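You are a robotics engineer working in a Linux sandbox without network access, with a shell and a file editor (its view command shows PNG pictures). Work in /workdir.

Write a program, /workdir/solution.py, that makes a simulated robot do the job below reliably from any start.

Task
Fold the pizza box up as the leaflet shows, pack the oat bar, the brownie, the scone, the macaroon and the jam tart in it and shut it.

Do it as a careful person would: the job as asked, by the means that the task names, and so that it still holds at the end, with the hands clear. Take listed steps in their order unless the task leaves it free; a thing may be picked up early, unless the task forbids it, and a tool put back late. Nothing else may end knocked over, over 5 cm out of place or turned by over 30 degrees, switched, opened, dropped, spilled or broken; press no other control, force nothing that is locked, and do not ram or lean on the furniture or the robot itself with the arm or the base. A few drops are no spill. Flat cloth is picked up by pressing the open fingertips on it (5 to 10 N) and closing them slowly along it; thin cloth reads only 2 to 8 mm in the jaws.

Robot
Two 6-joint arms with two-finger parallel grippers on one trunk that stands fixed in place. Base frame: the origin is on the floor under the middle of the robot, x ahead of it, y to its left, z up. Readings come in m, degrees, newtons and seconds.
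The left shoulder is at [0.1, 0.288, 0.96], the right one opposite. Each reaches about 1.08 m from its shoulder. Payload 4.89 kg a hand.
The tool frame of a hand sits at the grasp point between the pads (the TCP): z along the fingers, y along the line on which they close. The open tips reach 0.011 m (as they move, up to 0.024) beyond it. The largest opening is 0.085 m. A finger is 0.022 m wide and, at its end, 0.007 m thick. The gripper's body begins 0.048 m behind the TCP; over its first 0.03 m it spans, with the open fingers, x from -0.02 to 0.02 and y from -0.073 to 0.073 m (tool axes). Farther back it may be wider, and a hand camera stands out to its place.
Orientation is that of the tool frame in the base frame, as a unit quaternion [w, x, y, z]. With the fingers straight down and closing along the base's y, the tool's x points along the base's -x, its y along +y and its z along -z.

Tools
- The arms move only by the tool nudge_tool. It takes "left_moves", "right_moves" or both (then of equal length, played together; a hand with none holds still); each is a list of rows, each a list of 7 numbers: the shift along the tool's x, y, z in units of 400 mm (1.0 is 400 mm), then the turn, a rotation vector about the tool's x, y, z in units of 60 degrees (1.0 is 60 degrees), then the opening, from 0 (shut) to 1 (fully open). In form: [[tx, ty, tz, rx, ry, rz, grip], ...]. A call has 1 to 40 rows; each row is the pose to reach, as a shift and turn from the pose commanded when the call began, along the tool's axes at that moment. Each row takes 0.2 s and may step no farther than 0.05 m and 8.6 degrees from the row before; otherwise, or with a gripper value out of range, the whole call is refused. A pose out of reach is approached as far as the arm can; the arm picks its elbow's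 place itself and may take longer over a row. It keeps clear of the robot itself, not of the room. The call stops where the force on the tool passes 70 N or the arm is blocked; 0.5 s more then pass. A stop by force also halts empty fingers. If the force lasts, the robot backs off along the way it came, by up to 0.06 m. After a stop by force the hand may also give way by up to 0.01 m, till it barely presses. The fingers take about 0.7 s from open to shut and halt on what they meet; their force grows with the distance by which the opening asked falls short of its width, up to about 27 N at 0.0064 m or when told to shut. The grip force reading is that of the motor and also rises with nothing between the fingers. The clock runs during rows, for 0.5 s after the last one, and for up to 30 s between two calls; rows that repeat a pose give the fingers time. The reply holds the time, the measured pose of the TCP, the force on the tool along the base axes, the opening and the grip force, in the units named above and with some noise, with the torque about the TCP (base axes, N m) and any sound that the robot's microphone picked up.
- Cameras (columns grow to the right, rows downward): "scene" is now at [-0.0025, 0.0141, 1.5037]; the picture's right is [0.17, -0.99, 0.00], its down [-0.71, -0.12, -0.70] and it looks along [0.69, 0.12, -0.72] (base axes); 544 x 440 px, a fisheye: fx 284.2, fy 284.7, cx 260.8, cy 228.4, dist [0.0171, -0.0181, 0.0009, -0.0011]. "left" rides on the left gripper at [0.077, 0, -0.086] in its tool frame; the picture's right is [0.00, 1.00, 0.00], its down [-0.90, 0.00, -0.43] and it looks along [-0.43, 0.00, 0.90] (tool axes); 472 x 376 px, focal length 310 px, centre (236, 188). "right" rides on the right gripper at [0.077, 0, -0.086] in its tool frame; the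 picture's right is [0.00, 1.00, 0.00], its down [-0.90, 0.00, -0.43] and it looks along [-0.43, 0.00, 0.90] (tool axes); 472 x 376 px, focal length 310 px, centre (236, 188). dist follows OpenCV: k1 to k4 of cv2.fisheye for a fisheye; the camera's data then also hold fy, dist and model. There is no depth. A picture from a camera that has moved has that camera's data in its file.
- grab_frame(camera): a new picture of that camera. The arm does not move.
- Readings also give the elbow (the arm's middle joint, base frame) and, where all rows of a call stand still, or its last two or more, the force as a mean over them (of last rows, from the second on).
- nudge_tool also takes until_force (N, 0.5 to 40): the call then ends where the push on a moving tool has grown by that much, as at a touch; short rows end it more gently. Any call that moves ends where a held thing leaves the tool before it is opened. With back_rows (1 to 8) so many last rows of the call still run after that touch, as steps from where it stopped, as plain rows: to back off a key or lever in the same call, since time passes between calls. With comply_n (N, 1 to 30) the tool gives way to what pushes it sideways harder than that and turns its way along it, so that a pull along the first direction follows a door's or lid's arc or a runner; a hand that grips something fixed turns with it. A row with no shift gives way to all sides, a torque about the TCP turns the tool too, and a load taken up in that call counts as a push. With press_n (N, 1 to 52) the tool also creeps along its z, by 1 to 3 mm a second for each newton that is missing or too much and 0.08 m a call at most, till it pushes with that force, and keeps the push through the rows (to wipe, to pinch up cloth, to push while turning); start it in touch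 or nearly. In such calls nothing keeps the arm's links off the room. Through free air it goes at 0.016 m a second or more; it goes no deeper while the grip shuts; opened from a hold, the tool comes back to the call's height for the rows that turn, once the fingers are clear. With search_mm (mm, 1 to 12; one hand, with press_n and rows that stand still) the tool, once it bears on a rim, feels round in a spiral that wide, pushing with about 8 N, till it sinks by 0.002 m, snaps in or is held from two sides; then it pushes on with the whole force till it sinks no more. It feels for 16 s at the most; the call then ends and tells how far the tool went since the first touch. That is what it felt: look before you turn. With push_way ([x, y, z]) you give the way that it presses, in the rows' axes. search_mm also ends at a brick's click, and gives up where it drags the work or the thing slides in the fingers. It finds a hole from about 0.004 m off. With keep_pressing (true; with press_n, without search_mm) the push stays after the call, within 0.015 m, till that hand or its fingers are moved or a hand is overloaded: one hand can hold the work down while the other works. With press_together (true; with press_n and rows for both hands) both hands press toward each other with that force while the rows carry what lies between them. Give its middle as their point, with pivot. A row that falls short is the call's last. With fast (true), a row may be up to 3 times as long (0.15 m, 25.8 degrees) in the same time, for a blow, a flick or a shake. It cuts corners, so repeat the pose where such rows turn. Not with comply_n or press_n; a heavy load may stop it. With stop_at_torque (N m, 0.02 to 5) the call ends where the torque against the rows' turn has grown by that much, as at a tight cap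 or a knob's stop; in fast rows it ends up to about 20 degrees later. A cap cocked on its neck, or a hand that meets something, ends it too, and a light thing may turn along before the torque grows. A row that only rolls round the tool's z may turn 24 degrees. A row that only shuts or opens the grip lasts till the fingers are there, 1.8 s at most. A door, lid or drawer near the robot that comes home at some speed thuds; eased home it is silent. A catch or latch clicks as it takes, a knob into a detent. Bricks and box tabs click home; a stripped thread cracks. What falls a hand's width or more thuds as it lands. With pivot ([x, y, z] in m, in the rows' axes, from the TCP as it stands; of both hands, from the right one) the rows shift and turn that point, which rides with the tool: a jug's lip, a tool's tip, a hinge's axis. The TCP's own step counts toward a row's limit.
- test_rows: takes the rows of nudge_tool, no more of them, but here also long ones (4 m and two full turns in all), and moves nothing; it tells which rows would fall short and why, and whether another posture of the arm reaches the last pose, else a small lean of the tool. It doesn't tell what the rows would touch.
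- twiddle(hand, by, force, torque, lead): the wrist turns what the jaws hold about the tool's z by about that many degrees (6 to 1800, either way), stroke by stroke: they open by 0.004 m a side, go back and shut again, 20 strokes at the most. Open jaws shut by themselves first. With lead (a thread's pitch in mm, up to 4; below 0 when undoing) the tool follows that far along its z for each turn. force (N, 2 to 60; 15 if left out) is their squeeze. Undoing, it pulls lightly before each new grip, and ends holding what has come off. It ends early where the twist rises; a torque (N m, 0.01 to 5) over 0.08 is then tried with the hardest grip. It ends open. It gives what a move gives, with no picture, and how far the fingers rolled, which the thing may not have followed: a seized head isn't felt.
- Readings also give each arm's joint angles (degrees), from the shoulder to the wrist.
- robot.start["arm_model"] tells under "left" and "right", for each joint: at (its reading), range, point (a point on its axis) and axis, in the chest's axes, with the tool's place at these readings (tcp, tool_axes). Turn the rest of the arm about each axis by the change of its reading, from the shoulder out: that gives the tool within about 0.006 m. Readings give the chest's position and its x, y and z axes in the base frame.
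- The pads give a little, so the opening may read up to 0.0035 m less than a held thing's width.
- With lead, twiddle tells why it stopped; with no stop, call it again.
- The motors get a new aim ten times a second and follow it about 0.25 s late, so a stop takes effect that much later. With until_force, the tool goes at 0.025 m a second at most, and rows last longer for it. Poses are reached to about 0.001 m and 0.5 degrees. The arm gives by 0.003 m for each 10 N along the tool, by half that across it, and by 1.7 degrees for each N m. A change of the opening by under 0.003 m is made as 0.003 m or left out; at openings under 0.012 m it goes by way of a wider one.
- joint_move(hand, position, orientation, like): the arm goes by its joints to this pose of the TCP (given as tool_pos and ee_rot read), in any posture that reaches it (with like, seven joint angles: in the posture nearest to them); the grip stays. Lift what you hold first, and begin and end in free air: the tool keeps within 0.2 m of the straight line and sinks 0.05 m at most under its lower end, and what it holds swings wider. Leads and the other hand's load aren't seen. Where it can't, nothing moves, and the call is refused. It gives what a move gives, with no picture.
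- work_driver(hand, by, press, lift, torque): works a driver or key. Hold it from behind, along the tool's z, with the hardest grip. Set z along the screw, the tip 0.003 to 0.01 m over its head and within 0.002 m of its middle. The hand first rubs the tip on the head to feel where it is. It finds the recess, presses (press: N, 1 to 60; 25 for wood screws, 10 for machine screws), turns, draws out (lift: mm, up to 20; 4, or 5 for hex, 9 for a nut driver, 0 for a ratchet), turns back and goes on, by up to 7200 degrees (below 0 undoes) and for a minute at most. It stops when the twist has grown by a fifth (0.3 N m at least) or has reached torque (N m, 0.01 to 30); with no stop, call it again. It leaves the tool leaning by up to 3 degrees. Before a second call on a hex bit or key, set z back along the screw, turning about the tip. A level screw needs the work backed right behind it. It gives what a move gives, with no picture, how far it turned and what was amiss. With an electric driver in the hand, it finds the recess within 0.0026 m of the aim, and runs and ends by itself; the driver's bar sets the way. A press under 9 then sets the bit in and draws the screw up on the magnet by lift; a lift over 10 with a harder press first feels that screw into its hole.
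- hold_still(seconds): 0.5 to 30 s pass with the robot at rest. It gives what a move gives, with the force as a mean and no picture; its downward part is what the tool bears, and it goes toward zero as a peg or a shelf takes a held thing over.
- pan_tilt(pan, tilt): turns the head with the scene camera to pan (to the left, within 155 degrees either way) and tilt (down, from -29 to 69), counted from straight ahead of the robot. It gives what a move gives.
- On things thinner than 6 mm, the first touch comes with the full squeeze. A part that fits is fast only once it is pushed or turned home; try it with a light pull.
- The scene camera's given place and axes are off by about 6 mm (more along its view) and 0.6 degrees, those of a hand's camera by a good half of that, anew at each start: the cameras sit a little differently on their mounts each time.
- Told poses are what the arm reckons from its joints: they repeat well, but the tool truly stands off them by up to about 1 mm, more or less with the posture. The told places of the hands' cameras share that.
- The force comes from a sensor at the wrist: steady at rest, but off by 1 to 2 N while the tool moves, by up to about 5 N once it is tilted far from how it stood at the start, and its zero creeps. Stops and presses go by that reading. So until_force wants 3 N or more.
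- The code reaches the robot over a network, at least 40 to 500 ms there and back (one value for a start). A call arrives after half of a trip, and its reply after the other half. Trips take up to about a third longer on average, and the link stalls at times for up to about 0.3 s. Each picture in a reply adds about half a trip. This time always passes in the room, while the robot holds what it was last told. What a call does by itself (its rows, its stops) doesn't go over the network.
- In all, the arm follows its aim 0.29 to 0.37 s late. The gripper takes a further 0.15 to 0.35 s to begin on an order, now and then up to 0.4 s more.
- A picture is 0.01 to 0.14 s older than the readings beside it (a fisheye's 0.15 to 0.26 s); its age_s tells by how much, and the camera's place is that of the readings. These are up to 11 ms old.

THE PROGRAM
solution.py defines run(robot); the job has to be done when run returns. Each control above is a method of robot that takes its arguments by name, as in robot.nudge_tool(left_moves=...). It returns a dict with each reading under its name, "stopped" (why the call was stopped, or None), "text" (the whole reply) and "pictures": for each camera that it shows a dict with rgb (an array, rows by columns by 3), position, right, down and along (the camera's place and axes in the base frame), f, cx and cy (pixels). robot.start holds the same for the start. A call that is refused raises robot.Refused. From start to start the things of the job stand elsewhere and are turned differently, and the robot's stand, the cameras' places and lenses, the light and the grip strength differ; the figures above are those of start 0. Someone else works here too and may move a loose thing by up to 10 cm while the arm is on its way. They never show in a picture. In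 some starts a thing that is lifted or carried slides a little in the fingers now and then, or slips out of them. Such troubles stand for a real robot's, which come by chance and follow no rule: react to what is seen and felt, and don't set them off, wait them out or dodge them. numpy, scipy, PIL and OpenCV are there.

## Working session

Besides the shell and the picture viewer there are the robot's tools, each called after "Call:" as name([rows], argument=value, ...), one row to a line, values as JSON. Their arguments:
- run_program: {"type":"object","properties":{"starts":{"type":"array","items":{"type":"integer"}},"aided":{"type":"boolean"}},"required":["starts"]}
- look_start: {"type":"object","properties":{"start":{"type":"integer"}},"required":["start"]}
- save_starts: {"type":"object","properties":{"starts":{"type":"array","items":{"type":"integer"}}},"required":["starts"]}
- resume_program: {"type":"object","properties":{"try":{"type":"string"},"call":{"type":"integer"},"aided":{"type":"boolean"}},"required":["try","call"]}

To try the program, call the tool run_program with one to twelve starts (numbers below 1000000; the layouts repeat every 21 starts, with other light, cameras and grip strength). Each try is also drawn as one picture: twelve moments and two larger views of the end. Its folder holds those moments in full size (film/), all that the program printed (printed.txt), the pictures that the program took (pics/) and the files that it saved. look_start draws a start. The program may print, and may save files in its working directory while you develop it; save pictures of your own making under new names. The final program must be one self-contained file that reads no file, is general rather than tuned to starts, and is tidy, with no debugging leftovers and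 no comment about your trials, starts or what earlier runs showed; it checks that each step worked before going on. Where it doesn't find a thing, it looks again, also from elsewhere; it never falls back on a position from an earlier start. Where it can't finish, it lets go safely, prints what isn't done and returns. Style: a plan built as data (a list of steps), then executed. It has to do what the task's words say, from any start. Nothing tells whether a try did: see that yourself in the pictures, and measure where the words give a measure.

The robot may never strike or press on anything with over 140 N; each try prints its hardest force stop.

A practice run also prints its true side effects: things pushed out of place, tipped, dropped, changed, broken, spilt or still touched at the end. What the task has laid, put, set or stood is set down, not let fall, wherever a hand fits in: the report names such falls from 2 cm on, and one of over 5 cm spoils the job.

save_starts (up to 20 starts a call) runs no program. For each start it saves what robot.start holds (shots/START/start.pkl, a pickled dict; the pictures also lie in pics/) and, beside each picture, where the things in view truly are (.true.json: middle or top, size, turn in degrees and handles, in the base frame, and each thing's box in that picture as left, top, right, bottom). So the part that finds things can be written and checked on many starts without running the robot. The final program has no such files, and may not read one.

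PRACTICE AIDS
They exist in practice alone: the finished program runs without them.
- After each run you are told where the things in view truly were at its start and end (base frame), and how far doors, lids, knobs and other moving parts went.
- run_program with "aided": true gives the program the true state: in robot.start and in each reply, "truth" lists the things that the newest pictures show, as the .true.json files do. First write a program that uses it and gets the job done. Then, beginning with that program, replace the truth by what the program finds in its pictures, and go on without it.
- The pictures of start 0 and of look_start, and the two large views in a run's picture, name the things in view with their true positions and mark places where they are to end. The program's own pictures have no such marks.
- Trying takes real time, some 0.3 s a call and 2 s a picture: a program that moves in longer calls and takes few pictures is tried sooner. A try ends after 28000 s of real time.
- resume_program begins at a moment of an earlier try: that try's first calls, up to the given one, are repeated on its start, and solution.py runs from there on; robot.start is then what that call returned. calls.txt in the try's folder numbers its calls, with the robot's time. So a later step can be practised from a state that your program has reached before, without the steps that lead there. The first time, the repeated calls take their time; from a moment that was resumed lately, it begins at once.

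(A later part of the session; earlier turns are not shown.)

```bash
cd /workdir && cat src/c_motion.py
```

```text
# ---------------------------------------------------------------- keeping clear

ROOMY = 0.02
CLEAR = 0.1                                   # height over the table at which a hand is free to travel
HIGH = 1.24                                   # height at which a hand hides nothing from the head
TRUNK = Block(np.array([-0.13, 0, 0.3]), np.eye(3), np.array([0.3, 0.55, 0.5]))
CAMERA_PLACE = np.array([0.077, 0, -0.086])
CAMERA_AXES = np.stack([Y, unit([-0.9, 0, -0.43]), unit([-0.43, 0, 0.9])], 1)


class Option(NamedTuple):
    """One way to do a stroke: the hand, the choices made, their cost and the poses that the hand passes."""
    hand: str
    choice: tuple
    cost: float
    poses: list


def sweep(hand, poses):
    """The arm's balls at each pose; None if one is out of reach or the wrist would pass its limit."""
    rolls = []
    for pose in poses:
        rolls.append(roll_of(hand, pose))
        if rolls[-1] is None:
            return None
    if np.abs(np.unwrap(rolls, period=360)).max() > ROLL_LIMIT:
        return None
    return [balls(hand, pose) for pose in poses]


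class Cell:
    """The robot together with what it knows of the table and the things on it."""

    def __init__(self, robot):
        self.rig = Rig(robot)
        self.mounts = {camera: np.zeros(6) for camera in (*HANDS, "scene")}
        self.whites = {camera: [] for camera in self.mounts}
        self.table = None
        self.fixtures = {}         # blocks that must not be touched
        self.carton = None
        self.fresh = False         # whether the carton has been held, and left alone, since it was last seen
        self.holder = None         # the hand that presses the carton down
        self.pastries = {}         # where each pastry was last seen
        self.doubt = 0.0           # how much chance weighs in a choice, so that another attempt goes another way
        self.chance = np.random.default_rng(0)

    @property
    def top(self):
        return self.table.corner[2]

    def room_gap(self, body, blocks=(), without=()):
        top = self.table.block((0, 0, -0.1), (self.table.depth, self.table.length, 0))
        fixtures = [block for name, block in self.fixtures.items() if name not in without]
        return min(block_gap(body[FINGER_BALLS:], [top]), block_gap(body, [*fixtures, *blocks]))

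    def widen(self):
        """Keep farther from the walls and the trunk from now on."""
        for name, block in self.fixtures.items():
            if name not in ("board", "leaflet"):
                self.fixtures[name] = block._replace(rounding=min(block.rounding + 0.008, 0.024))

    def body(self, hand):
        pose = self.rig.aim[hand]
        for back in np.arange(0, 0.2, 0.01):
            body = balls(hand, pose.shifted(back * unit(SHOULDER[hand] - pose.p)))
            if body is not None:
                return body
        return hand_balls(pose.grip) * [0, 0, 0, 1] + [*pose.p, 0.1]

    # Routes

    def blend(self, hand, start, goal, vias):
        """Poses from start to goal by way of (share of the turn, place) points; None if out of reach."""
        rolls = [roll_of(hand, start), roll_of(hand, goal)]
        if rolls[0] is None:
            rolls[0] = MIRROR[hand] * self.rig.reading[hand + "_joint angles"][-1]
        tilt = math.degrees(math.acos(np.clip(start.R[:, 2] @ goal.R[:, 2], -1, 1)))
        stops, poses = [(0.0, start.p), *vias, (1.0, goal.p)], []
        for (t0, p0), (t1, p1) in zip(stops, stops[1:]):
            count = math.ceil(max(np.linalg.norm(p1 - p0) / 0.035,
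                                  (t1 - t0) * math.hypot(tilt, rolls[1] - rolls[0]) / 7, 1))
            for k in np.arange(1, count + 1) / count:
                t = t0 + (t1 - t0) * k
                poses.append(rolled_pose(hand, p0 + (p1 - p0) * k, unit(start.R[:, 2] * (1 - t) + goal.R[:, 2] * t),
                                         rolls[0] * (1 - t) + rolls[1] * t, goal.grip))
                if poses[-1] is None:
                    return None
        return poses

    def route(self, hand, goal):
        """The shortest way found that keeps clear of everything."""
        start, other, blocks = self.rig.aim[hand], self.body(OTHER[hand]), self.carton.blocks()

        def gap(pose):
            body = balls(hand, pose)
            if body is None:
                return ROOMY
            return min(self.room_gap(body, blocks), ball_gap(body, other), body[:FINGER_BALLS, 2].min() - self.top - 0.02)

        wanted = min(ROOMY, gap(start) - 0.003, gap(goal) - 0.003)
        home = level(SHOULDER[hand] - (start.p + goal.p) / 2)
        chance, best, best_gap = self.chance, None, -1.0
        for size in (0, *np.linspace(0.03, 0.3, 300)):
            shares = np.sort(chance.choice([0, 0, 0.25, 0.5, 0.75, 1, 1], chance.integers(1, 4) if size else 0))
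            vias = [(chance.choice([t, 0.5]) if len(shares) == 1 else t, start.p + (goal.p - start.p) * t
                     + size * (chance.uniform(0, 1) * Z + chance.uniform(-0.1, 1) * home
                               + chance.uniform(-1, 1) * cross(Z, home))) for t in shares]
            poses = self.blend(hand, start, goal, vias)
            if poses is None:
                continue
            least = 1.0
            for k in chance.permutation(len(poses)):
                least = min(least, gap(poses[k]))
                if least < min(best_gap, wanted):
                    break
            if least >= wanted:
                return poses
            if least > best_gap:
                best, best_gap = poses, least
        return best if best_gap > 0.006 else None

    def travel(self, hand, goal):
        if hand == self.holder:
            self.let_go()
        self.rig.settle(hand)
        poses = self.route(hand, goal)
        if poses is None and self.park(OTHER[hand]):
            poses = self.route(hand, goal)
        if poses is None:
            raise Failed(f"there is no free way for the {hand} hand")
        self.rig.move(hand, poses, step=0.045)
        self.rig.settle(hand)

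    def park(self, hand, avoid=None, height=HIGH):
        """Take a hand back toward its shoulder, clear of the balls to avoid."""
        if hand == self.holder:
            self.let_go()
        self.rig.settle(hand)
        now = self.rig.aim[hand]
        avoid = self.body(OTHER[hand]) if avoid is None else np.vstack([avoid, self.body(OTHER[hand])])
        roll, places = np.clip(roll_of(hand, now) or 0, -120, 120), []
        for bearing in range(-75, 46, 15):
            p = SHOULDER[hand] + 0.38 * swing(X, Y, bearing)[0]
            pose = rolled_pose(hand, np.array([p[0], p[1], height]), -Z, roll, now.grip)
            body = balls(hand, pose)
            places.append((2 * min(self.room_gap(body), 0.05) + min(ball_gap(body, avoid), 0.15)
                           - 0.0003 * abs(bearing - math.degrees(math.asin(self.table.inward[1]))), pose))
        for _, pose in sorted(places, key=lambda place: -place[0])[:2]:
            poses = self.route(hand, pose)
            if poses:
                self.rig.move(hand, poses, step=0.045)
                return True
        return False

    def make_way(self, hand, swept):
        """Clear the other hand out of the balls that this one will sweep."""
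        if self.holder != OTHER[hand] and ball_gap(swept, self.body(OTHER[hand])) < 2 * ROOMY:
            self.park(OTHER[hand], swept, self.top + 0.3)

    def rise(self, hand):
        self.rig.shift(hand, max(self.top + CLEAR + 0.002 - self.rig.aim[hand].p[2], 0) * Z, step=0.03)

    def rank(self, options, blocks, without=()):
        """The options that can be done, best first, each with its score and the balls that it sweeps."""
        ranked = []
        for option in options:
            bodies = sweep(option.hand, option.poses)
            if bodies is not None:
                gap = min(self.room_gap(body, blocks, without) for body in bodies)
                if gap > 0.001:
                    score = min(gap, ROOMY) - option.cost + self.chance.uniform(0, self.doubt)
                    ranked.append((score, option, np.vstack(bodies)))
        return sorted(ranked, key=lambda entry: -entry[0])

    def options(self, stroke, choices, hands=HANDS):
        """stroke(carton, *choice) gives a cost and poses."""
        made = [(choice, *stroke(self.carton, *choice)) for choice in itertools.product(*choices)]
        return [Option(hand, *entry) for hand in hands for entry in made]

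    # Looking

    def view(self, camera):
        picture = self.rig.robot.grab_frame(camera=camera)["pictures"][camera]
        view = View(camera, picture, np.vstack([self.body(hand) for hand in HANDS]), self.mounts[camera])
        self.whites[camera].append(view.white())
        return view

    def foresee(self, hand, pose):
        """The view that a hand would have from a pose."""
        right, down, along = (pose.R @ CAMERA_AXES).T
        picture = {**self.rig.robot.start["pictures"][hand], "position": pose.p + pose.R @ CAMERA_PLACE,
                   "right": right, "down": down, "along": along}
        arms = [balls(hand, pose), *([self.body(self.holder)] if self.holder else [])]
        return View(hand, picture, np.vstack(arms), np.zeros(6))

    def viewpoints(self, hands, target, distance, slant=0):
        """Poses that point a hand's camera at a target, about slant degrees off the vertical; the best first."""
        options = []
        for hand, (lean, veer), roll in itertools.product(
                hands, [(0, 0), *itertools.product((18, 36), (0, -50, 50))], range(0, 360, 30)):
            home = level(SHOULDER[hand] - target)
            R = axes(leaning(turn(Z, veer) @ home, lean), turn(Z, roll) @ home)
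            along = R @ CAMERA_AXES[:, 2]
            pose = Pose(target - distance * along - R @ CAMERA_PLACE, R, 1.0)
            cost = 0.0004 * abs(math.degrees(math.acos(-along[2])) - slant) + 0.0001 * lean
            effort = 0.00004 * degrees_between(R, self.rig.aim[hand].R) + 0.01 * np.linalg.norm(pose.p - self.rig.aim[hand].p)
            options.append(Option(hand, (), cost + effort, [pose]))
        return [(score, option, body) for score, option, body in self.rank(options, self.carton.blocks())
                if score + option.cost > 0.012 and (not self.holder or ball_gap(body, self.body(self.holder)) > ROOMY)]

    def telling(self, carton, view, marks):
        """Which marks have bare table behind them and run across the carton, and which run along it."""
        points, edge, _ = mark_places(carton, marks)
        behind = view.place + (points - view.place) * ((self.top - view.place[2]) / (points[:, 2:] - view.place[2]))
        depth, along, _ = self.table.local(behind).T
        bare = (depth > 0.015) & (along > 0.015) & (along < self.table.length - 0.015)
        for centre, R, half, rounding in self.fixtures.values():
            bare &= (np.abs((behind - centre) @ R)[:, :2] > half[:2] + rounding + 0.008).any(1)
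        across = np.abs(edge @ carton.x) > 0.6
        return bare & across, bare & ~across

    def best_views(self, hands, focus, slant=0, watch=()):
        """Viewpoints sorted by how much of the carton's contour they show, and how plainly the watched angles."""
        rated, bent = [], self.carton.folded({name: self.carton.angles[name] - 10 for other in watch for name in other})
        for score, option, body in self.viewpoints(hands, self.carton.at(*focus), 0.33, slant)[:48 if watch else 24]:
            view = self.foresee(option.hand, option.poses[0])
            marks = contour(self.carton, view)
            across, along = self.telling(self.carton, view, marks)
            moved = ((contour_pixels(bent, view, marks) - contour_pixels(self.carton, view, marks)) * marks[:, 6:]).sum(1)
            plain = np.minimum(np.abs(moved[across | along]), 8).sum()
            rated.append((score + 0.0008 * min(across.sum(), 40) + 0.0005 * min(along.sum(), 60) + 0.0002 * min(plain, 150),
                          option, body))
        return sorted(rated, key=lambda entry: -entry[0])

    def agrees(self, carton, matches, loose=()):
        """Whether the marks that must show were found, leaving out the panels whose angles are in doubt."""
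        for view, marks, hits in matches:
            firm = ~np.isin(marks[:, 0], [list(PANELS).index(n) for name in loose for n in with_children(name)])
            for expected in self.telling(carton, view, marks):
                if hits[expected & firm].sum() < 0.5 * (expected & firm).sum() - 3:
                    return False
        return True

    def fit(self, view, watch):
        """Fit the carton to a view; watch lists other angles that panels may have. Returns whether it fits."""
        loose = sorted({name for other in watch for name in other})
        play = {name: 3.0 for name, angle in self.carton.angles.items() if angle} | dict.fromkeys(loose, 7.0)
        best = (-1.0, None, None)
        for angles in [{}, *watch]:
            carton, matches = fit_carton(self.carton.folded(angles), [view], play)
            found = expected = 1
            for _, marks, hits in matches:
                bare = np.logical_or(*self.telling(carton, view, marks))
                found, expected = found + hits[bare].sum(), expected + bare.sum()
            if found / expected > best[0] + 0.04:
                best = (found / expected, carton, matches)
            if best[0] > 0.88:
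                break
        _, carton, matches = best
        if not self.agrees(carton, matches, loose):
            return False
        self.carton = self.carton.placed(carton.centre, carton.yaw).folded({name: carton.angles[name] for name in loose})
        return True

    def look(self, hands=HANDS, focus=(0, 0), watch=(), slant=0):
        """Take a hand's camera over the carton and bring the carton's place and the watched angles up to date."""
        tried = []
        for _, option, body in self.best_views([hand for hand in hands if hand != self.holder], focus, slant, watch):
            if any(degrees_between(R, option.poses[0].R) < 40 for R in tried):
                continue
            tried.append(option.poses[0].R)
            self.make_way(option.hand, body)
            self.travel(option.hand, option.poses[0])
            if self.fit(self.view(option.hand), watch):
                self.fresh = bool(self.holder)
                return
            if len(tried) == 2:
                break
        raise Failed("the carton is not seen where it should be")

    def glance(self, camera):
        """Make sure, from where a camera is, that the carton has not been moved since the last look."""
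        view = self.view(camera)
        carton, matches = fit_carton(self.carton, [view], {n: 3.0 for n, angle in self.carton.angles.items() if angle})
        if not self.agrees(carton, matches) or np.linalg.norm(carton.centre - self.carton.centre) > 0.008:
            raise Failed("the carton has been moved")

    # Sharing the work between the hands

    def alone(self, stroke, choices, blocks=(), without=()):
        """Choose a one-handed stroke, clear the other hand out of its way and go to its first pose."""
        self.let_go()
        ranked = self.rank(self.options(stroke, choices), blocks, without)
        if not ranked:
            raise Failed("it is out of reach")
        _, option, swept = ranked[0]
        self.make_way(option.hand, swept)
        self.travel(option.hand, option.poses[0])
        return option

    def holds(self, hand, spots):
        """Ways to press the carton down with two fingertips at one of the spots."""
        for k, spot in enumerate(spots):
            point = self.carton.at(*spot, CARD)
            if self.table.local(point)[0] < 0.035:
                continue
            home = level(SHOULDER[hand] - point)
            for veer, lean, flip in itertools.product(range(-80, 81, 20), (12, 25, 35, 43), (1, -1)):
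                toward = turn(Z, veer) @ home
                R = axes(leaning(toward, lean), flip * toward)
                p = point - R[:, 2] * tip_depth(0.5)
                p[2] = point[2] + tip_reach(R, -Z, 0.5)
                pose = Pose(p, R, 0.5)
                yield Option(hand, (), 0.001 * k + 0.00005 * abs(lean - 25), [pose.shifted(0.085 * Z), pose])

    def team(self, options, spots, moving, states):
        """Choose a stroke and a hold that keep clear of each other, and of the carton in the states that it passes."""
        passed = [block for state in states for block in self.carton.folded(state).blocks()]
        strokes = self.rank(options, self.carton.blocks(without=moving))
        best = (-1.0, None, None, None)
        for hand in HANDS:
            own = [stroke for stroke in strokes if stroke[1].hand == hand]
            if not own:
                continue
            holds = self.rank(self.holds(OTHER[hand], spots), passed)
            if self.holder == OTHER[hand] and any(np.linalg.norm(self.carton.at(*spot) - self.held_at()) < 0.025
                                                  for spot in spots):
                body = self.body(self.holder)
                if block_gap(body, passed) > 0.004:
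                    holds.insert(0, (min(block_gap(body, passed), ROOMY) + 0.012, None, body))
            for (score, option, swept), (hold_score, hold, body) in itertools.product(own, holds):
                if score + hold_score + 1.5 * ROOMY > best[0]:
                    gap = ball_gap(swept, body)
                    total = score + hold_score + 1.5 * min(gap, ROOMY)
                    if gap > 0.006 and total > best[0]:
                        best = (total, option, hold, body)
        if best[1] is None:
            raise Failed("the hands cannot both get at it")
        return best[1:]

    def hold(self, option, body):
        self.let_go()
        self.make_way(option.hand, body)
        self.travel(option.hand, option.poses[0])
        if self.rig.move(option.hand, [option.poses[1].shifted(0.004 * Z)], step=0.005, until_force=8):
            raise Failed("something is under the holding hand")
        self.holder = option.hand
        self.rig.press(self.holder, 40, keep_pressing=True)

    def together(self, stroke, choices, spots, moving, states):
        """Choose as team does, press the carton down, look at it and go to the stroke's first pose."""
        for _ in range(3):
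            before = self.carton
            option, hold, body = self.team(self.options(stroke, choices), spots, moving, states)
            if hold:
                self.hold(hold, body)
            elif self.rig.force(self.holder)[2] < 25:
                self.rig.press(self.holder, 40, keep_pressing=True)
            if not self.fresh:
                self.look([option.hand], focus=(0, np.clip(spots[0][1], -0.16, 0)))
            if np.linalg.norm(self.carton.centre - before.centre) < 0.006 and abs(self.carton.yaw - before.yaw) < 2:
                poses = stroke(self.carton, *option.choice)[1]
                self.travel(option.hand, poses[0])
                if self.holder:
                    self.fresh = False
                    return option.hand, option.choice, poses
        raise Failed("the carton does not stay where it is held")

    def held_at(self):
        pose = self.rig.aim[self.holder]
        return pose.p + pose.R[:, 2] * tip_depth(pose.grip)

    def let_go(self):
        hand, self.holder, self.fresh = self.holder, None, False
        if hand:
            self.rig.shift(hand, 0.035 * Z, step=0.012)
            self.rig.settle(hand)
            self.rise(hand)


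# ---------------------------------------------------------------- getting one's bearings

def head_view(cell, point):
    cell.rig.take(cell.rig.robot.pan_tilt(pan=math.degrees(math.atan2(point[1], point[0])), tilt=45))
    cell.rig.wait(0.6)
    return cell.view("scene")


def measure_room(cell, view):
    """The table, and what stands on it and may stand round it."""
    table = cell.table = find_table(view, cell.carton)
    length, depth = table.length, table.depth
    cell.fixtures = {
        "trunk": TRUNK,
        "left wall": table.block((-1.5, length + 0.002, -0.7), (1, length + 0.5, 1.2)),
        "right wall": table.block((-1.5, -0.5, -0.7), (1, -0.09, 1.2)),
        "right post": table.block((-0.05, -0.5, -0.7), (1, 0, 1.2)),
        "back wall": table.block((depth, -0.5, -0.7), (1, length + 0.5, 1.2)),
        "leaflet": find_leaflet(view, cell.carton, table),
        "board": find_board(view, cell.carton, table),
    }


def feel_table(cell):
    """The table's height, from a touch on the carton's base."""
    def stroke(carton, veer, lean, flip):
        toward = turn(Z, veer) @ -carton.x
        R = axes(leaning(toward, lean), flip * toward)
        pose = Pose(carton.at(0, 0, CARD) + Z * tip_reach(R, -Z), R)
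        return 0.0004 * lean, [pose.shifted(0.08 * Z), pose.shifted(0.012 * Z)]

    hand, _, _, poses = cell.alone(stroke, [(0, -60, 60), (0, 15, 30), (1, -1)])
    cell.rig.move(hand, poses[1:], step=0.02)
    if not cell.rig.shift(hand, -0.024 * Z, step=0.001, until_force=4):
        raise Failed("the table was not felt")
    height = cell.rig.tip_height(hand) - CARD
    cell.rise(hand)
    return height


def survey(cell):
    """Find the blank and the room with the head, then the blank's exact place and the cameras' with both hands."""
    for hand in HANDS:
        cell.rig.shift(hand, (HIGH - cell.rig.aim[hand].p[2]) * Z)
    found = []
    for pan in (-15, 25, -55, 60):
        ahead = Carton(0.7 * swing(X, Y, pan)[0] + TABLE_HEIGHT * Z, 0)
        found.append(search_carton(head_view(cell, ahead.centre), ahead, 0.45, np.arange(-180, 180, 5)))
        if found[-1][0] > 0.09:
            break
    guess = max(found, key=lambda entry: entry[0])[1]
    views = [head_view(cell, guess.centre)]
    score, guess = search_carton(views[0], guess, 0.15, np.arange(-180, 180, 5))
    if score < 0.06:
        raise Failed("the blank was not found")
    cell.carton = fit_carton(guess, views, {})[0]
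    measure_room(cell, views[0])
    for hand in sorted(HANDS, key=lambda hand: np.linalg.norm(SHOULDER[hand] - cell.carton.centre)):
        choices, taken = cell.best_views([hand], (0, -0.02), slant=15), []
        for _ in range(min(3, len(choices))):
            _, option, body = max(choices, key=lambda entry: entry[0] + 0.0005 * min(
                [degrees_between(R, entry[1].poses[0].R) for R in taken] + [130]))
            taken.append(option.poses[0].R)
            cell.make_way(hand, body)
            cell.travel(hand, option.poses[0])
            views.append(cell.view(hand))
    cell.carton, matches = fit_carton(cell.carton, views, {}, cell.mounts, height_play=0.01)
    measure_room(cell, views[0])
    if not cell.agrees(cell.carton, matches[1:]):
        raise Failed("the views of the blank do not agree")
    centre = np.array([*cell.carton.centre[:2], feel_table(cell)])
    cell.carton = fit_carton(cell.carton.placed(centre, cell.carton.yaw), views, {}, cell.mounts)[0]
    measure_room(cell, views[0])


def find_again(cell):
    """Lift both hands out of the head's view, search for the carton and look at it closely."""
    for hand in HANDS:
        cell.park(hand)
    view = head_view(cell, cell.carton.centre)
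    score, guess = search_carton(view, cell.carton, 0.16, np.arange(-40, 41, 4))
    if score > 0.05:
        cell.carton = guess.placed(fit_carton(guess, [view], {})[0].centre, guess.yaw)
    cell.look()
```

```bash
cd /workdir && cat src/g_plan.py src/dev.py src/exp.py src/res.py; cat tools/pdata.py tools/p1.py tools/p2.py; ls tools runs
```

```text
# ---------------------------------------------------------------- the plan

class Step(NamedTuple):
    says: str
    action: object
    arguments: tuple = ()


AT_EDGE = 0.058     # from the table's edge to the base's middle while the lid has to overhang
BASE = [(0, 0), (0, 0.025), (0, -0.025), (0.02, 0.045), (0.02, -0.045), (-0.02, 0.045), (-0.02, -0.045)]
BASE_BACK = [(0, -0.02), (0, -0.04), (0.025, -0.035), (-0.02, -0.035), (0, 0)]
BASE_FRONT = [(0, 0.02), (0, 0.04), (0.025, 0.035), (-0.02, 0.035), (0, 0)]
LID = [(0, -0.23), (0.02, -0.23), (0, -0.19), (-0.02, -0.2), (0, -0.27)]

PLAN = [
    Step("find the blank", survey),
    Step("fold the near side up", fold_up, ("near side", (-0.05, 0, 0.05, -0.07), [(0.02, 0.02), (0.04, 0), *BASE], 141)),
    Step("draw the blank to the table's edge", slide, ("near side", AT_EDGE, 0.245, 0.04, 0.39)),
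    Step("fold the far side up", fold_up, ("far side", (0.05, 0, -0.05), [(-0.018, -0.02), (-0.018, 0.02), *BASE], 141)),
    Step("fold the far front ear in", fold_ear, ("far front ear", BASE_BACK, 147)),
    Step("fold the near front ear in", fold_ear, ("near front ear", BASE_BACK, 147)),
    Step("fold the near back ear in", fold_ear, ("near back ear", BASE_FRONT, 153)),
    Step("fold the far back ear in", fold_ear, ("far back ear", BASE_FRONT, 153)),
    Step("stand the front wall up", raise_front, (BASE_BACK,)),
    Step("roll the front wall over its ears and lock it", roll_wall, (BASE_BACK,)),
    Step("bring the lid within reach of both hands", slide, ("front wall", AT_EDGE, 0.13, 0.13)),
    Step("fold the back wall up", raise_lid, (BASE_FRONT, 1)),
    Step("lay the lid on the table", lay_lid, (BASE_FRONT,)),
    Step("fold the near wing up", fold_up, ("near wing", (0.012, 0.05, -0.025, -0.05), LID, 146)),
    Step("fold the far wing up", fold_up, ("far wing", (-0.012, -0.05, 0.025, 0.05), LID, 146)),
    Step("fold the flap up", fold_up, ("flap", (0, 0.025), LID, 155)),
    Step("raise the lid", raise_lid, (BASE_FRONT, 9)),
    Step("push the box fully onto the table", slide, ("front wall", 0.11, 0.14, 0.13)),
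    *(Step(f"pack the {name}", pack, (name,)) for name in PASTRIES),
    Step("shut the lid", shut_lid),
    Step("take the hands away", clear_hands),
]
ATTEMPTS = 5


def withdraw(cell):
    """Take both hands out of whatever they are at, the holding one last."""
    for hand in sorted(HANDS, key=lambda hand: hand == cell.holder) if cell.table else ():
        try:
            if hand == cell.holder:
                cell.let_go()
            cell.rig.back_out(hand, cell.top + CLEAR)
        except Failed as trouble:
            print(f"while backing out, {trouble}")


def carry_out(cell, step):
    for attempt in range(ATTEMPTS):
        cell.doubt = 0.003 * attempt
        try:
            if attempt and step.action is not survey:
                find_again(cell)
            step.action(cell, *step.arguments)
            return True
        except (Failed, cell.rig.robot.Refused) as trouble:
            print(f"{step.says}: {trouble}")
            if isinstance(trouble, Blocked):
                cell.widen()
            withdraw(cell)
    return False


def run(robot):
    cell = Cell(robot)
    for done, step in enumerate(PLAN):
        if not carry_out(cell, step):
            print("Not done:", "; ".join(rest.says for rest in PLAN[done:]))
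            return
    print("The box is folded, packed and shut.")


# ---- development aids
NAMES={n:'pizza box '+n.replace('near wing','right lid wing').replace('far wing','left lid wing').replace('near','right').replace('far','left').replace('flap','lid flap') for n in PANELS if n!='base'}
SHORT={n:''.join(w[0] for w in n.split()) for n in NAMES}; SHORT.update({'far wing':'fwg','near wing':'nwg','flap':'flap','lid':'lid'})
SEEN={}; LOG=[]; TRUTH={}
def note(*a): print('   ',*[np.round(x,4) if isinstance(x,(np.ndarray,float)) else x for x in a])
def say(*a): TRACE.append(' '.join(map(str,a)))
def truth_of(cell,r):
    T={t['name']:t for t in r.get('truth',[])}; TRUTH.update(T)
    ch={SHORT[n]:round(T[k]['now']) for n,k in NAMES.items() if k in T and abs(T[k]['now']-SEEN.get(n,0))>1.5}
    SEEN.update({n:T[k]['now'] for n,k in NAMES.items() if k in T and SHORT[n] in ch})
    if ch: say('     true',ch)
    return T
def true_pose(T):
    M={'pizza box':('centre',0,0),'pizza box right side':('pivot',-0.0915,0),'pizza box left side':('pivot',0.0915,0),'pizza box front wall':('pivot',0,0.0965),'pizza box back wall':('pivot',0,-0.0965)}
    A=np.array([v[1:] for k,v in M.items() if k in T]); B=np.array([T[k][v[0]][:2] for k,v in M.items() if k in T])
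    if len(A)<2: return None
    a,b=A-A.mean(0),B-B.mean(0); psi=math.degrees(math.atan2((a[:,0]*b[:,1]-a[:,1]*b[:,0]).sum(),(a*b).sum()))
    return B.mean(0)-turn(Z,psi)[:2,:2]@A.mean(0),psi
def probe(cell,cam=None):
    if cam: cell.view(cam)
def _view(self,camera):
    r=self.rig.robot.grab_frame(camera=camera); self.T=truth_of(self,r)
    v=View(camera,r['pictures'][camera],np.vstack([self.body(h) for h in HANDS]),self.mounts[camera])
    self.whites[camera].append(v.white())
    LOG.append(dict(camera=camera,picture=r['pictures'][camera],arms=v.arms,mount=self.mounts[camera].copy(),truth=self.T,step=STEP[0],t=self.rig.reading.get('t'),
                    carton=self.carton and (self.carton.centre,self.carton.yaw,dict(self.carton.angles)),table=self.table and tuple(self.table),fixtures={k:tuple(b) for k,b in self.fixtures.items()},
                    pastries={k:tuple(b) for k,b in self.pastries.items()},aim={h:tuple(p) for h,p in self.rig.aim.items()}))
    return v
Cell.view=_view
def error(cell):
    tp=true_pose(getattr(cell,'T',{}))
    return '' if tp is None else 'err %s %.1f'%(((cell.carton.centre[:2]-tp[0])*1000).round(1),cell.carton.yaw-tp[1])
_fit=Cell.fit
def fit_logged(self,view,watch):
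    c=self.carton; ok=_fit(self,view,watch); LOG[-1]['watch']=watch
    (say if ok else print)('     look',len(LOG)-1,view.name,'ok' if ok else 'BAD','moved',((self.carton.centre-c.centre)*1000).round(1)[:2],error(self),{SHORT[n]:round(self.carton.angles[n]) for o in watch for n in o} or '')
    return ok
Cell.fit=fit_logged
STEP=['']; SNAPS={}; TRACE=[]; COUNT=[0]; RESUME=None; ONLY=None
class Proxy:
    def __init__(s,robot): s._r=robot; s.start=dict(robot.start); s.Refused=robot.Refused
    def __getattr__(s,name):
        def call(**k):
            import inspect
            r=getattr(s._r,name)(**k); COUNT[0]+=1
            h=[h for h in HANDS if h+'_moves' in k]; f=lambda v,n=4:np.round(np.array(v,float),n).tolist()
            who='<'.join(x.function for x in inspect.stack(0)[1:6] if x.function not in('move','shift','carry_out','run'))
            line=f"{COUNT[0]} {r.get('t','')} {name if not h else h[0]} {who}"
            if h and name!='test_rows':
                h=h[0]; o={a:b for a,b in k.items() if 'moves' not in a and a!='push_way'}
                line+=f" n{len(k[h+'_moves'])} {o or ''} p{f(r[h+'_tool_pos'])} F{f(r[h+'_force'],1)} w{r[h+'_gripper_width']} g{r[h+'_finger_force']} oF{f(r[OTHER[h]+'_force'],0)} {r['stopped'] or ''} {[l for l in r['text'].splitlines() if l.startswith('heard') or 'short' in l or 'reach' in l] or ''}"
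            TRACE.append(line); return r
        return call
def snapshot(cell):
    d={k:v for k,v in cell.__dict__.items() if k not in('rig','T','carton','table','fixtures','pastries')}
    d.update(carton=cell.carton and (cell.carton.centre,cell.carton.yaw,dict(cell.carton.angles)),table=cell.table and tuple(cell.table),fixtures={k:tuple(b) for k,b in cell.fixtures.items()},pastries={k:tuple(b) for k,b in cell.pastries.items()},aim={h:tuple(p) for h,p in cell.rig.aim.items()},call=COUNT[0])
    import copy; return copy.deepcopy(d)
def restore(cell,d):
    d=dict(d); COUNT[0]=d.pop('call'); aim=d.pop('aim',None); d.pop('step',None)
    if aim: cell.rig.aim={h:Pose(*p) for h,p in aim.items()}
    d.update(carton=Carton(*d['carton']),table=Table(*d['table']),fixtures={k:Block(*b) for k,b in d['fixtures'].items()},pastries={k:Pastry(*b) for k,b in d['pastries'].items()})
    cell.__dict__.update(d)
_carry_out=carry_out
def carry_out(cell,step):
    global RESUME
    if RESUME:
        if step.says!=RESUME['step']: return True
        restore(cell,RESUME); RESUME=None
    if STEP[0] and STEP[0]==ONLY: SNAPS[step.says]=snapshot(cell); raise SystemExit
    SNAPS[step.says]=snapshot(cell); TRACE.append('== '+step.says)
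    STEP[0]=step.says; print('T%.0f'%cell.rig.reading.get('t',0),'c%d'%COUNT[0],step.says); ok=_carry_out(cell,step)
    if step.action is survey and ok:
        print('    ',error(cell),'top %.4f'%cell.top,'table',cell.table.corner[:2].round(3),round(cell.table.length,3),round(cell.table.depth,3))
    return ok
_run=run
def run(robot):
    import pickle
    robot=Proxy(robot)
    if RESUME: robot.start['pictures']={h:dict(rgb=np.zeros((376,472,3),np.uint8),**RESUME['lens'][h]) for h in HANDS}
    lens={h:{k:v for k,v in robot.start['pictures'][h].items() if k!='rgb'} for h in HANDS}
    try: _run(robot)
    except SystemExit: pass
    finally:
        with open('log.pkl','wb') as f: pickle.dump(LOG,f)
        with open('snaps.pkl','wb') as f: pickle.dump({k:{**v,'lens':lens} for k,v in SNAPS.items()},f)
        with open('trace.txt','w') as f: f.write('\n'.join(TRACE)+'\n')
ATTEMPTS=1
def calib(cell):
    rig=cell.rig; ch=np.random.default_rng(1); out=[]
    for rep in range(4):
        hand=HANDS[rep%2]; o=OTHER[hand]
        cell.park(hand)
        while True:
            p=np.array([ch.uniform(0.45,0.65),ch.uniform(-0.25,0.05),ch.uniform(0.95,1.05)]); z=leaning(swing(X,Y,ch.uniform(0,360))[0],ch.uniform(0,35))
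            g=rolled_pose(o,p,z,ch.uniform(-90,90),0.0)
            if g and cell.rank([Option(o,(),0,[g])],cell.carton.blocks()): break
        cell.travel(o,g); body=cell.body(o); a=rig.aim[hand]; n=0
        for tries in range(400):
            q=p+ch.uniform(-1,1,3)*[0.3,0.3,0.12]; z=leaning(swing(X,Y,ch.uniform(0,360))[0],ch.uniform(0,55)); goal=rolled_pose(hand,q,z,ch.uniform(-90,90),0.0)
            way=goal and cell.blend(hand,a,goal,[])
            if not way or len(way)>38 or ball_gap(balls(hand,goal),body)>-0.01: continue
            rows=[[*(a.R.T@(w.p-a.p)/0.4).tolist(),*(Rotation.from_matrix(a.R.T@w.R).as_rotvec(degrees=True)/60).tolist(),0.0] for w in way]
            t=rig.robot.test_rows(**{hand+'_moves':rows})['text']
            import re; m=re.search(r'row (\d+): the arm would meet the other arm; short by ([\d.]+) m',t)
            if m:
                k=int(m[1])-1; short=float(m[2]); prev=way[k-1] if k else a; f=max(0,1-short/max(np.linalg.norm(way[k].p-prev.p),1e-6))
                A=balls(hand,prev)*(1-f)+balls(hand,way[k])*f
                D=np.linalg.norm(A[:,None,:3]-body[None,:,:3],axis=2)-A[:,3:]-body[:,3]; i,j=np.unravel_index(D.argmin(),D.shape)
                out.append((round(D.min()*1000),int(i),int(j))); n+=1
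            if n>=14: break
    print(sorted(out))
PLAN[-1]=Step('calib',calib)
import pickle,base64
RESUME=pickle.loads(base64.b64decode(b'gASVvxEAAAAAAAB9lCiMBm1vdW50c5R9lCiMBGxlZnSUjBZudW1weS5fY29yZS5tdWx0aWFycmF5lIwMX3JlY29uc3RydWN0lJOUjAVudW1weZSMB25kYXJyYXmUk5RLAIWUQwFilIeUUpQoSwFLBoWUaAeMBWR0eXBllJOUjAJmOJSJiIeUUpQoSwOMATyUTk5OSv////9K/////0sAdJRiiUMwwCA44nQJXL87Igitf8Rgv0O3gqcd3HQ/jURy3NozSL/sDgO7E/EMv1GZmD2KMW8/lHSUYowFcmlnaHSUaAZoCUsAhZRoC4eUUpQoSwFLBoWUaBOJQzAzOxRkC5RSv8lfjUaQHFi/KwADyPl5Z79h15AfOWhUP6w8oBSqRG4/d0OyUgfqfr+UdJRijAVzY2VuZZRoBmgJSwCFlGgLh5RSlChLAUsGhZRoE4lDMK3GY6CmnDI/2nx6clIBZj969YmKc/NfP0Nbafvj1HC/xw9FkJzrUD8ytG/Vfhhwv5R0lGJ1jAVmcmVzaJSJjAZob2xkZXKUTowFZG91YnSURwAAAAAAAAAAjAZjaGFuY2WUjBRudW1weS5yYW5kb20uX3BpY2tsZZSMEF9fZ2VuZXJhdG9yX2N0b3KUk5RoKowUX19iaXRfZ2VuZXJhdG9yX2N0b3KUk5SME251bXB5LnJhbmRvbS5fcGNnNjSUjAVQQ0c2NJSTlIWUUpR9lCiMDWJpdF9nZW5lcmF0b3KUjAVQQ0c2NJSMBXN0YXRllH2UKGg3ihAxqydBOrnpCLP04cnuc/ZnjANpbmOUihCpc3hEvDOBWIIa9zrb2o1BdYwKaGFzX3VpbnQzMpRLAYwIdWludGVnZXKUSjfBL2N1jBpudW1weS5yYW5kb20uYml0X2dlbmVyYXRvcpSMG19fcHl4X3VucGlja2xlX1NlZWRTZXF1ZW5jZZSTlGg8jAxTZWVkU2VxdWVuY2WUk5RKIqLqA06HlFKUKEsASwBoBmgJSwCFlGgLh5RSlChLAUsEhZRoEIwCdTSUiYiHlFKUKEsDaBROTk5K/////0r/////SwB0lGKJQxAH60D+Njo2T50Ask6neprIlHSUYksEKXSUYoaUYoWUUpSMBmNhcnRvbpRoBmgJSwCFlGgLh5RSlChLAUsDhZRoE4lDGNlYCCA/suU/8ZmTaCig0r8fBIjlTa/nP5R0lGJoBIwGc2NhbGFylJOUaBCMAmY4lImIh5RSlChLA2gUTk5OSv////9K/////0sAdJRiQwh6UJM1jD5GwJSGlFKUfZQojARiYXNllEcAAAAAAAAAAIwKZnJvbnQgd2FsbJRHQFaAAAAAAACMCHdhbGwgdG9wlEdAVoAAAAAAAIwKaW5uZXIgd2FsbJRHQFaAAAAAAACMCWJhY2sgd2FsbJRoWWhcQwgm27WZ579CQJSGlFKUjANsaWSURwAAAAAAAAAAjARmbGFwlGhZaFxDCMntvc26CFdAlIaUUpSMCW5lYXIgc2lkZZRHQFaAAAAAAACMCW5lYXIgd2luZ5RoWWhcQwgnVlRxbphVQJSGlFKUjA5uZWFyIGZyb250IGVhcpRHQFaAAAAAAACMDW5lYXIgYmFjayBlYXKUR0BWkUeuFHrhjAhmYXIgc2lkZZRHQFaAAAAAAACMCGZhciB3aW5nlGhZaFxDCCzssqtkI1VAlIaUUpSMDWZhciBmcm9udCBlYXKUR0BWgAAAAAAAjAxmYXIgYmFjayBlYXKUR0BWkUeuFHrhdYeUjAV0YWJsZZQoaAZoCUsAhZRoC4eUUpQoSwFLA4WUaBOJQxiAm6bpE+6sP95K3llYZei/W3O+5U2v5z+UdJRiaAZoCUsAhZRoC4eUUpQoSwFLA4WUaBOJQxgRq6fAD8LmPx5gLFX7fua/AAAAAAAAAACUdJRiaFloXEMI4E+Nl24S8z+UhpRSlGhZaFxDCCPtJFzfdd4/lIaUUpR0lIwIZml4dHVyZXOUfZQojAV0cnVua5QoaAZoCUsAhZRoC4eUUpQoSwFLA4WUaBOJQxikcD0K16PAvwAAAAAAAAAAMzMzMzMz0z+UdJRiaAZoCUsAhZRoC4eUUpQoSwFLA0sDhpRoE4lDSAAAAAAAAPA/AAAAAAAAAAAAAAAAAAAAAAAAAAAAAAAAAAAAAAAA8D8AAAAAAAAAAAAAAAAAAAAAAAAAAAAAAAAAAAAAAADwP5R0lGJoBmgJSwCFlGgLh5RSlChLAUsDhZRoE4lD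GDMzMzMzM9M/mpmZmZmZ4T8AAAAAAADgP5R0lGJHAAAAAAAAAAB0lIwJbGVmdCB3YWxslChoBmgJSwCFlGgLh5RSlChLAUsDhZRoE4lDGGYpVj6TlOw/bC4wcdAi3D9bc77lTa/vP5R0lGJoBmgJSwCFlGgLh5RSlChLAUsDSwOGlGgTiUNIEaunwA/C5j8eYCxV+37mPwAAAAAAAAAAHmAsVft+5r8Rq6fAD8LmPwAAAAAAAAAAAAAAAAAAAAAAAAAAAAAAgAAAAAAAAPA/lHSUYmgGaAlLAIWUaAuHlFKUKEsBSwOFlGgTiUMYAAAAAAAA9D+sHFpkO9/PP2ZmZmZmZu4/lHSUYkcAAAAAAAAAAHSUjApyaWdodCB3YWxslChoBmgJSwCFlGgLh5RSlChLAUsDhZRoE4lDGIZZVf4RCdW/TQVUr0l86b9bc77lTa/vP5R0lGJoBmgJSwCFlGgLh5RSlChLAUsDSwOGlGgTiUNIEaunwA/C5j8eYCxV+37mPwAAAAAAAAAAHmAsVft+5r8Rq6fAD8LmPwAAAAAAAAAAAAAAAAAAAAAAAAAAAAAAgAAAAAAAAPA/lHSUYmgGaAlLAIWUaAuHlFKUKEsBSwOFlGgTiUMYAAAAAAAA9D8+CtejcD3KP2ZmZmZmZu4/lHSUYkcAAAAAAAAAAHSUjApyaWdodCBwb3N0lChoBmgJSwCFlGgLh5RSlChLAUsDhZRoE4lDGMgLr/kN+ss/DNhxPLBi9L9bc77lTa/vP5R0lGJoBmgJSwCFlGgLh5RSlChLAUsDSwOGlGgTiUNIEaunwA/C5j8eYCxV+37mPwAAAAAAAAAAHmAsVft+5r8Rq6fAD8LmPwAAAAAAAAAAAAAAAAAAAAAAAAAAAAAAgAAAAAAAAPA/lHSUYmgGaAlLAIWUaAuHlFKUKEsBSwOFlGgTiUMYzczMzMzM4D8AAAAAAADQP2ZmZmZmZu4/lHSUYkcAAAAAAAAAAHSUaGYoaAZoCUsAhZRoC4eUUpQoSwFLA4WUaBOJQxhi8fgnWgHwPxUQdBX7buu/W3O+5U2v7z+UdJRiaAZoCUsAhZRoC4eUUpQoSwFLA0sDhpRoE4lDSBGrp8APwuY/HmAsVft+5j8AAAAAAAAAAB5gLFX7fua/EaunwA/C5j8AAAAAAAAAAAAAAAAAAAAAAAAAAAAAAIAAAAAAAADwP5R0lGJoBmgJSwCFlGgLh5RSlChLAUsDhZRoE4lDGG6J7VEQxdA/8KfGSzeJ8T9mZmZmZmbuP5R0lGJHAAAAAAAAAAB0lIwHbGVhZmxldJQoaAZoCUsAhZRoC4eUUpQoSwFLA4WUaBOJQxiG2ofdBA/lP9xQ/8h/oOe/evipNwbO7D+UdJRiaAZoCUsAhZRoC4eUUpQoSwFLA0sDhpRoE4lDSBGrp8APwuY/HmAsVft+5j8AAAAAAAAAAB5gLFX7fua/EaunwA/C5j8AAAAAAAAAAAAAAAAAAAAAAAAAAAAAAIAAAAAAAADwP5R0lGJoBmgJSwCFlGgLh5RSlChLAUsDhZRoE4lDGKRwPQrXo7A/ROF6FK5H2T97FK5H4XrEP5R0lGJHAAAAAAAAAAB0lIwFYm9hcmSUKGgGaAlLAIWUaAuHlFKUKEsBSwOFlGgTiUMYAAAAoH+N7T8AAAAgYm3Fv1XyKKLCQug/lHSUYmgGaAlLAIWUaAuHlFKUKEsBSwNLA4aUaBOJQ0i0y6ZE8svcP06O8qznk+y/AAAAAAAAAABOjvKs55PsP7TLpkTyy9w/AAAAAAAAAAAAAAAAAAAAAAAAAAAAAAAAAAAAAAAA8D+UdJRiaAZoCUsAhZRoC4eUUpQoSwFLA4WUaBOJQxhQjZeuzAO1P6jGSzf8csE/ehSuR+F6lD+UdJRiRwAAAAAAAAAAdJR1jAhwYXN0cmllc5R9lCiMB29hdCBiYXKUaAZoCUsAhZRoC4eUUpQoSwFLA4WUaBOJQximm8QgsHLkP8l2vp8aL9W/LbKd76fG5z+UdJRiR0BhAAAAAAAAhpSMB2Jyb3duaWWUaAZoCUsAhZRoC4eUUpQoSwFLA4WUaBOJQxhEi2zn+6nlP4ts5/up8dK/LbKd76fG5z+UdJRiR0Bg4AAAAAAAhpSMBXNjb25llGgGaAlLAIWUaAuHlFKUKEsBSwOFlGgTiUMYJQaBlUOL5D+oxks3iUHQvy2yne+nxuc/lHSUYkdAUwAAAAAAAIaUjAhtYWNhcm9vbpRoBmgJSwCFlGgLh5RSlChLAUsDhZRoE4lDGDVeukkMAuc/y6FFtvP91L8tsp3vp8bnP5R0lGJHwEaAAAAAAACGlIwIamFtIHRhcnSUaAZoCUsAhZRoC4eUUpQoSwFLA4WUaBOJQxjhehSuR+Hm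P6rx0k1iENC/LbKd76fG5z+UdJRiR0AsAAAAAAAAhpR1jANhaW2UfZQoaANoBmgJSwCFlGgLh5RSlChLAUsDhZRoE4lDGLsO8CRuCdU//B8qjcddwz96Bqy/c6TwP5R0lGJoBmgJSwCFlGgLh5RSlChLAUsDSwOGlGgTiUNIuCUq3lZv4D8awRzOBXXrPybMGE16/3Y8G8EczgV16z+4JSreVm/gvwyB9nL0oGa8bG5LVj5XRzzkKta/5eZ3vAAAAAAAAPC/lHSUYkc/4AAAAAAAAIeUaBhoBmgJSwCFlGgLh5RSlChLAUsDhZRoE4lDGBy1WcAkZuY/QDZbYCaJ0L/T5eDtVXTuP5R0lGJoBmgJSwCFlGgLh5RSlChLAUsDSwOGlGgTiUNIGWvJ6l0fzz+5W7UyT73uP+WNM/bOOcE/HeRD7EJ67T9GhYDppGrRv9CEsCuZzdE/qz38hhly0z8MeZhMkNesPwBVRBMOb+6/lHSUYkc/8AAAAAAAAIeUdYwEY2FsbJRN+QGMBGxlbnOUfZQoaAN9lCiMCHBvc2l0aW9ulGgGaAlLAIWUaAuHlFKUKEsBSwOFlGgTiUMYhslUwaik3j8Wak3zjlO0P9/gC5OpgvI/lHSUYowFcmlnaHSUaAZoCUsAhZRoC4eUUpQoSwFLA4WUaBOJQxiSy39Iv31NvwAAAAAAAPA/kst/SL99Tb+UdJRijARkb3dulGgGaAlLAIWUaAuHlFKUKEsBSwOFlGgTiUMYw9MrZRni7D9hMlUwKqlTPx4Wak3zjts/lHSUYowFYWxvbmeUaAZoCUsAhZRoC4eUUpQoSwFLA4WUaBOJQxgeFmpN847bPy1DHOviNjq/w9MrZRni7L+UdJRijAFmlEdAc1mZmZmZmowCY3iUR0BtgAAAAAAAjAJjeZRHQGeAAAAAAACMBWFnZV9zlEc/pHrhR64Ue3VoGH2UKIwIcG9zaXRpb26UaAZoCUsAhZRoC4eUUpQoSwFLA4WUaBOJQxgtQxzr4jbiP6hXyjLEsd6/LNSa5h2n8T+UdJRijAVyaWdodJRoBmgJSwCFlGgLh5RSlChLAUsDhZRoE4lDGBWMSuoENGG/AAAAAAAA8D+Sy39Iv31Nv5R0lGKMBGRvd26UaAZoCUsAhZRoC4eUUpQoSwFLA4WUaBOJQxgqqRPQRNjsP0hQ/Bhz12I/+1xtxf6y2z+UdJRijAVhbG9uZ5RoBmgJSwCFlGgLh5RSlChLAUsDhZRoE4lDGPtcbcX+sts/AAAAAAAAAAAqqRPQRNjsv5R0lGJqhQEAAEdAc1mZmZmZmowCY3iUR0BtgAAAAAAAjAJjeZRHQGeAAAAAAACMBWFnZV9zlEc/o3S8an7523V1jARzdGVwlIwMc2h1dCB0aGUgbGlklHUu'))
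ONLY=''
ATTEMPTS=1
def calib(cell):
    rig=cell.rig; ch=np.random.default_rng(1); out=[]
    for rep in range(4):
        hand=HANDS[rep%2]; o=OTHER[hand]
        cell.park(hand)
        while True:
            p=np.array([ch.uniform(0.45,0.65),ch.uniform(-0.25,0.05),ch.uniform(0.95,1.05)]); z=leaning(swing(X,Y,ch.uniform(0,360))[0],ch.uniform(0,35))
            g=rolled_pose(o,p,z,ch.uniform(-90,90),0.0)
            if g and cell.rank([Option(o,(),0,[g])],cell.carton.blocks()): break
        cell.travel(o,g); body=cell.body(o); a=rig.aim[hand]; n=0
        for tries in range(400):
            q=p+ch.uniform(-1,1,3)*[0.3,0.3,0.12]; z=leaning(swing(X,Y,ch.uniform(0,360))[0],ch.uniform(0,55)); goal=rolled_pose(hand,q,z,ch.uniform(-90,90),0.0)
            way=goal and cell.blend(hand,a,goal,[])
            if not way or len(way)>38 or ball_gap(balls(hand,goal),body)>-0.01: continue
            rows=[[*(a.R.T@(w.p-a.p)/0.4).tolist(),*(Rotation.from_matrix(a.R.T@w.R).as_rotvec(degrees=True)/60).tolist(),0.0] for w in way]
            t=rig.robot.test_rows(**{hand+'_moves':rows})['text']
            import re; m=re.search(r'row (\d+): the arm would meet the other arm; short by ([\d.]+) m',t)
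            if m:
                k=int(m[1])-1; short=float(m[2]); prev=way[k-1] if k else a; f=max(0,1-short/max(np.linalg.norm(way[k].p-prev.p),1e-6))
                A=balls(hand,prev)*(1-f)+balls(hand,way[k])*f
                D=np.linalg.norm(A[:,None,:3]-body[None,:,:3],axis=2)-A[:,3:]-body[:,3]; i,j=np.unravel_index(D.argmin(),D.shape)
                out.append((round(D.min()*1000),int(i),int(j))); n+=1
            if n>=14: break
    print(sorted(out))
PLAN[-1]=Step('calib',calib)
import sys,glob,json,pickle,os; sys.path.insert(0,'/workdir/tools')
from lg import *
from cam import load as cload
def views(shots=True):
    for f in sorted(glob.glob('/workdir/runs/*/log.pkl')):
        run=f.split('/')[-2]
        if int(run[:3])<34: continue
        for k,e in enumerate(pickle.load(open(f,'rb'))):
            if e['camera']!='scene' and any(n in e['truth'] for n in S.PASTRIES) and e['carton']:
                yield f'{run}:{k}',S.View(e['camera'],e['picture'],e['arms'],e['mount']),e['truth'],e
import sys; sys.path.insert(0,'/workdir/tools')
from pdata import *
import collections,time
W=collections.defaultdict(list); V=[x for x in views() if len(sys.argv)<2 or any(x[0].startswith(a) for a in sys.argv[1:])]
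for tag,v,T,e in V: W[tag.split(':')[0],v.name].append(v.white())
out=[]; t0=time.time()
for tag,v,T,e in V:
    c=S.Carton(*e['carton']); tb=S.Table(*e['table']); F=S.find_pastries(v,np.median(W[tag.split(':')[0],v.name],0),tb,c)
    for n,k in S.PASTRIES.items():
        t=T.get(n); p=t and np.array([*t['centre'][:2],t['foot_top_z'][0]])
        vis=bool(t) and p[2]<0.756 and np.linalg.norm(p-v.place)<0.4 and v.sees(S.grid(p+[0,0,0.015],S.X,(0.025,0.025),0.025)).all()
        if n in F:
            tot,ed,pa=F[n]; err=(pa.foot-p)*1000 if t else np.full(3,999.); out.append((tag,n,vis,tot,ed,err,S.twist(k,pa.yaw-t['yaw']) if t else 0,e['step'],t and p[2]>0.756))
        elif vis: out.append((tag,n,vis,0,0,np.full(3,np.nan),0,e['step'],False))
pickle.dump(out,open('/tmp/p1.pkl','wb')); print(len(V),'views',round((time.time()-t0)/len(V),2),'s each')
for n in S.PASTRIES:
    R=[r for r in out if r[1]==n and not r[8]]; d=lambda r:np.hypot(*r[5][:2])
    good=[r for r in R if d(r)<15 and r[2]]; part=[r for r in R if d(r)<15 and not r[2]]; bad=[r for r in R if d(r)>=15]; miss=[r for r in R if r[2] and not d(r)<15]
    q=lambda a,ps=(0,10,50,90,100):np.percentile(a,ps).round(2).tolist() if len(a) else []
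    print(n,'good',len(good),'tot',q([r[3] for r in good]),'edge',q([r[4] for r in good]),'err',q([d(r) for r in good],(50,90,100)),'yaw',q([abs(r[6]) for r in good],(50,90,100)),'z>3',sum(abs(r[5][2])>3 for r in good))
    print('    partial',len(part),q([d(r) for r in part],(50,90,100)),'false',len(bad),[(r[0][2:],round(r[3],2),round(r[4],2)) for r in sorted(bad,key=lambda r:-r[3])[:4]],'miss',len(miss),[(r[0][2:],r[7][:4]) for r in miss[:8]])
"""p2.py tag/name ...: crops with true (green) and found (red) outlines"""
import sys; sys.path.insert(0,'/workdir/tools')
from pdata import *
import collections,cv2
from PIL import Image,ImageDraw
V={x[0]:x for x in views()}; W=collections.defaultdict(list)
for tag,v,T,e in V.values(): W[tag.split(':')[0],v.name].append(v.white())
ims=[]
for a in sys.argv[1:]:
    tag,n=a.split('/'); tag=[t for t in V if t.endswith(tag)][0]; n=[k for k in S.PASTRIES if k.startswith(n)][0]; _,v,T,e=V[tag]; k=S.PASTRIES[n]
    F=S.find_pastries(v,np.median(W[tag.split(':')[0],v.name],0),S.Table(*e['table']),S.Carton(*e['carton']),*([] ))
    f=F.get(n); f=f[-1] if f and not isinstance(f,S.Pastry) else f
    t=T.get(n); tp=t and S.Pastry(np.array([*t['centre'][:2],t['foot_top_z'][0]]),t['yaw'])
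    c=v.pixels((f or tp).foot+[0,0,0.012]); h=0.06*310/np.linalg.norm((f or tp).foot-v.place); s=150/h
    im=Image.fromarray(np.asarray(v.lens['rgb'],np.uint8)).transform((300,300),Image.EXTENT,(c[0]-h+.5,c[1]-h+.5,c[0]+h+.5,c[1]+h+.5),Image.BICUBIC); d=ImageDraw.Draw(im)
    for p,col in ((tp,(0,255,0)),(f,(255,0,0))):
        if p:
            for q in (S.silhouette(v,k,p)[0]-c+h)*s: d.ellipse([q[0]-1,q[1]-1,q[0]+1,q[1]+1],fill=col)
    d.text((2,2),a,fill=(255,255,0)); ims.append(im)
Wd=Image.new('RGB',(1500,300*((len(ims)+4)//5)))
for i,im in enumerate(ims): Wd.paste(im,(300*(i%5),300*(i//5)))
Wd.save('/workdir/view/a.png')
runs:
002_start1
004_start10
005_start18
006_start10
007_start10
008_start10
009_start10
010_start10
011_start10
012_start10
013_start10
014_start10
015_start10
016_start10
017_start10
018_start10
019_start10
020_start10
021_start10
022_start10
023_start10
024_start10
025_start10
026_start10
027_start10
028_start10
029_start10
030_start10
031_start10
032_start10
033_start10
034_start0
034_start10
034_start20
035_start20
036_start20
037_start20
038_start10
039_start10
040_start10
041_start14
042_start10
042_start20
043_start31
044_start20
045_start20
046_start20

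tools:
all.sh
base.py
cam.py
e1.py
kin.py
lg.py
lib.py
m1.py
m2.py
mock.py
mont.py
ortho1.py
p1.py
p2.py
pdata.py
resume.py
show.py
sub.py
sum.py
v1.py
```

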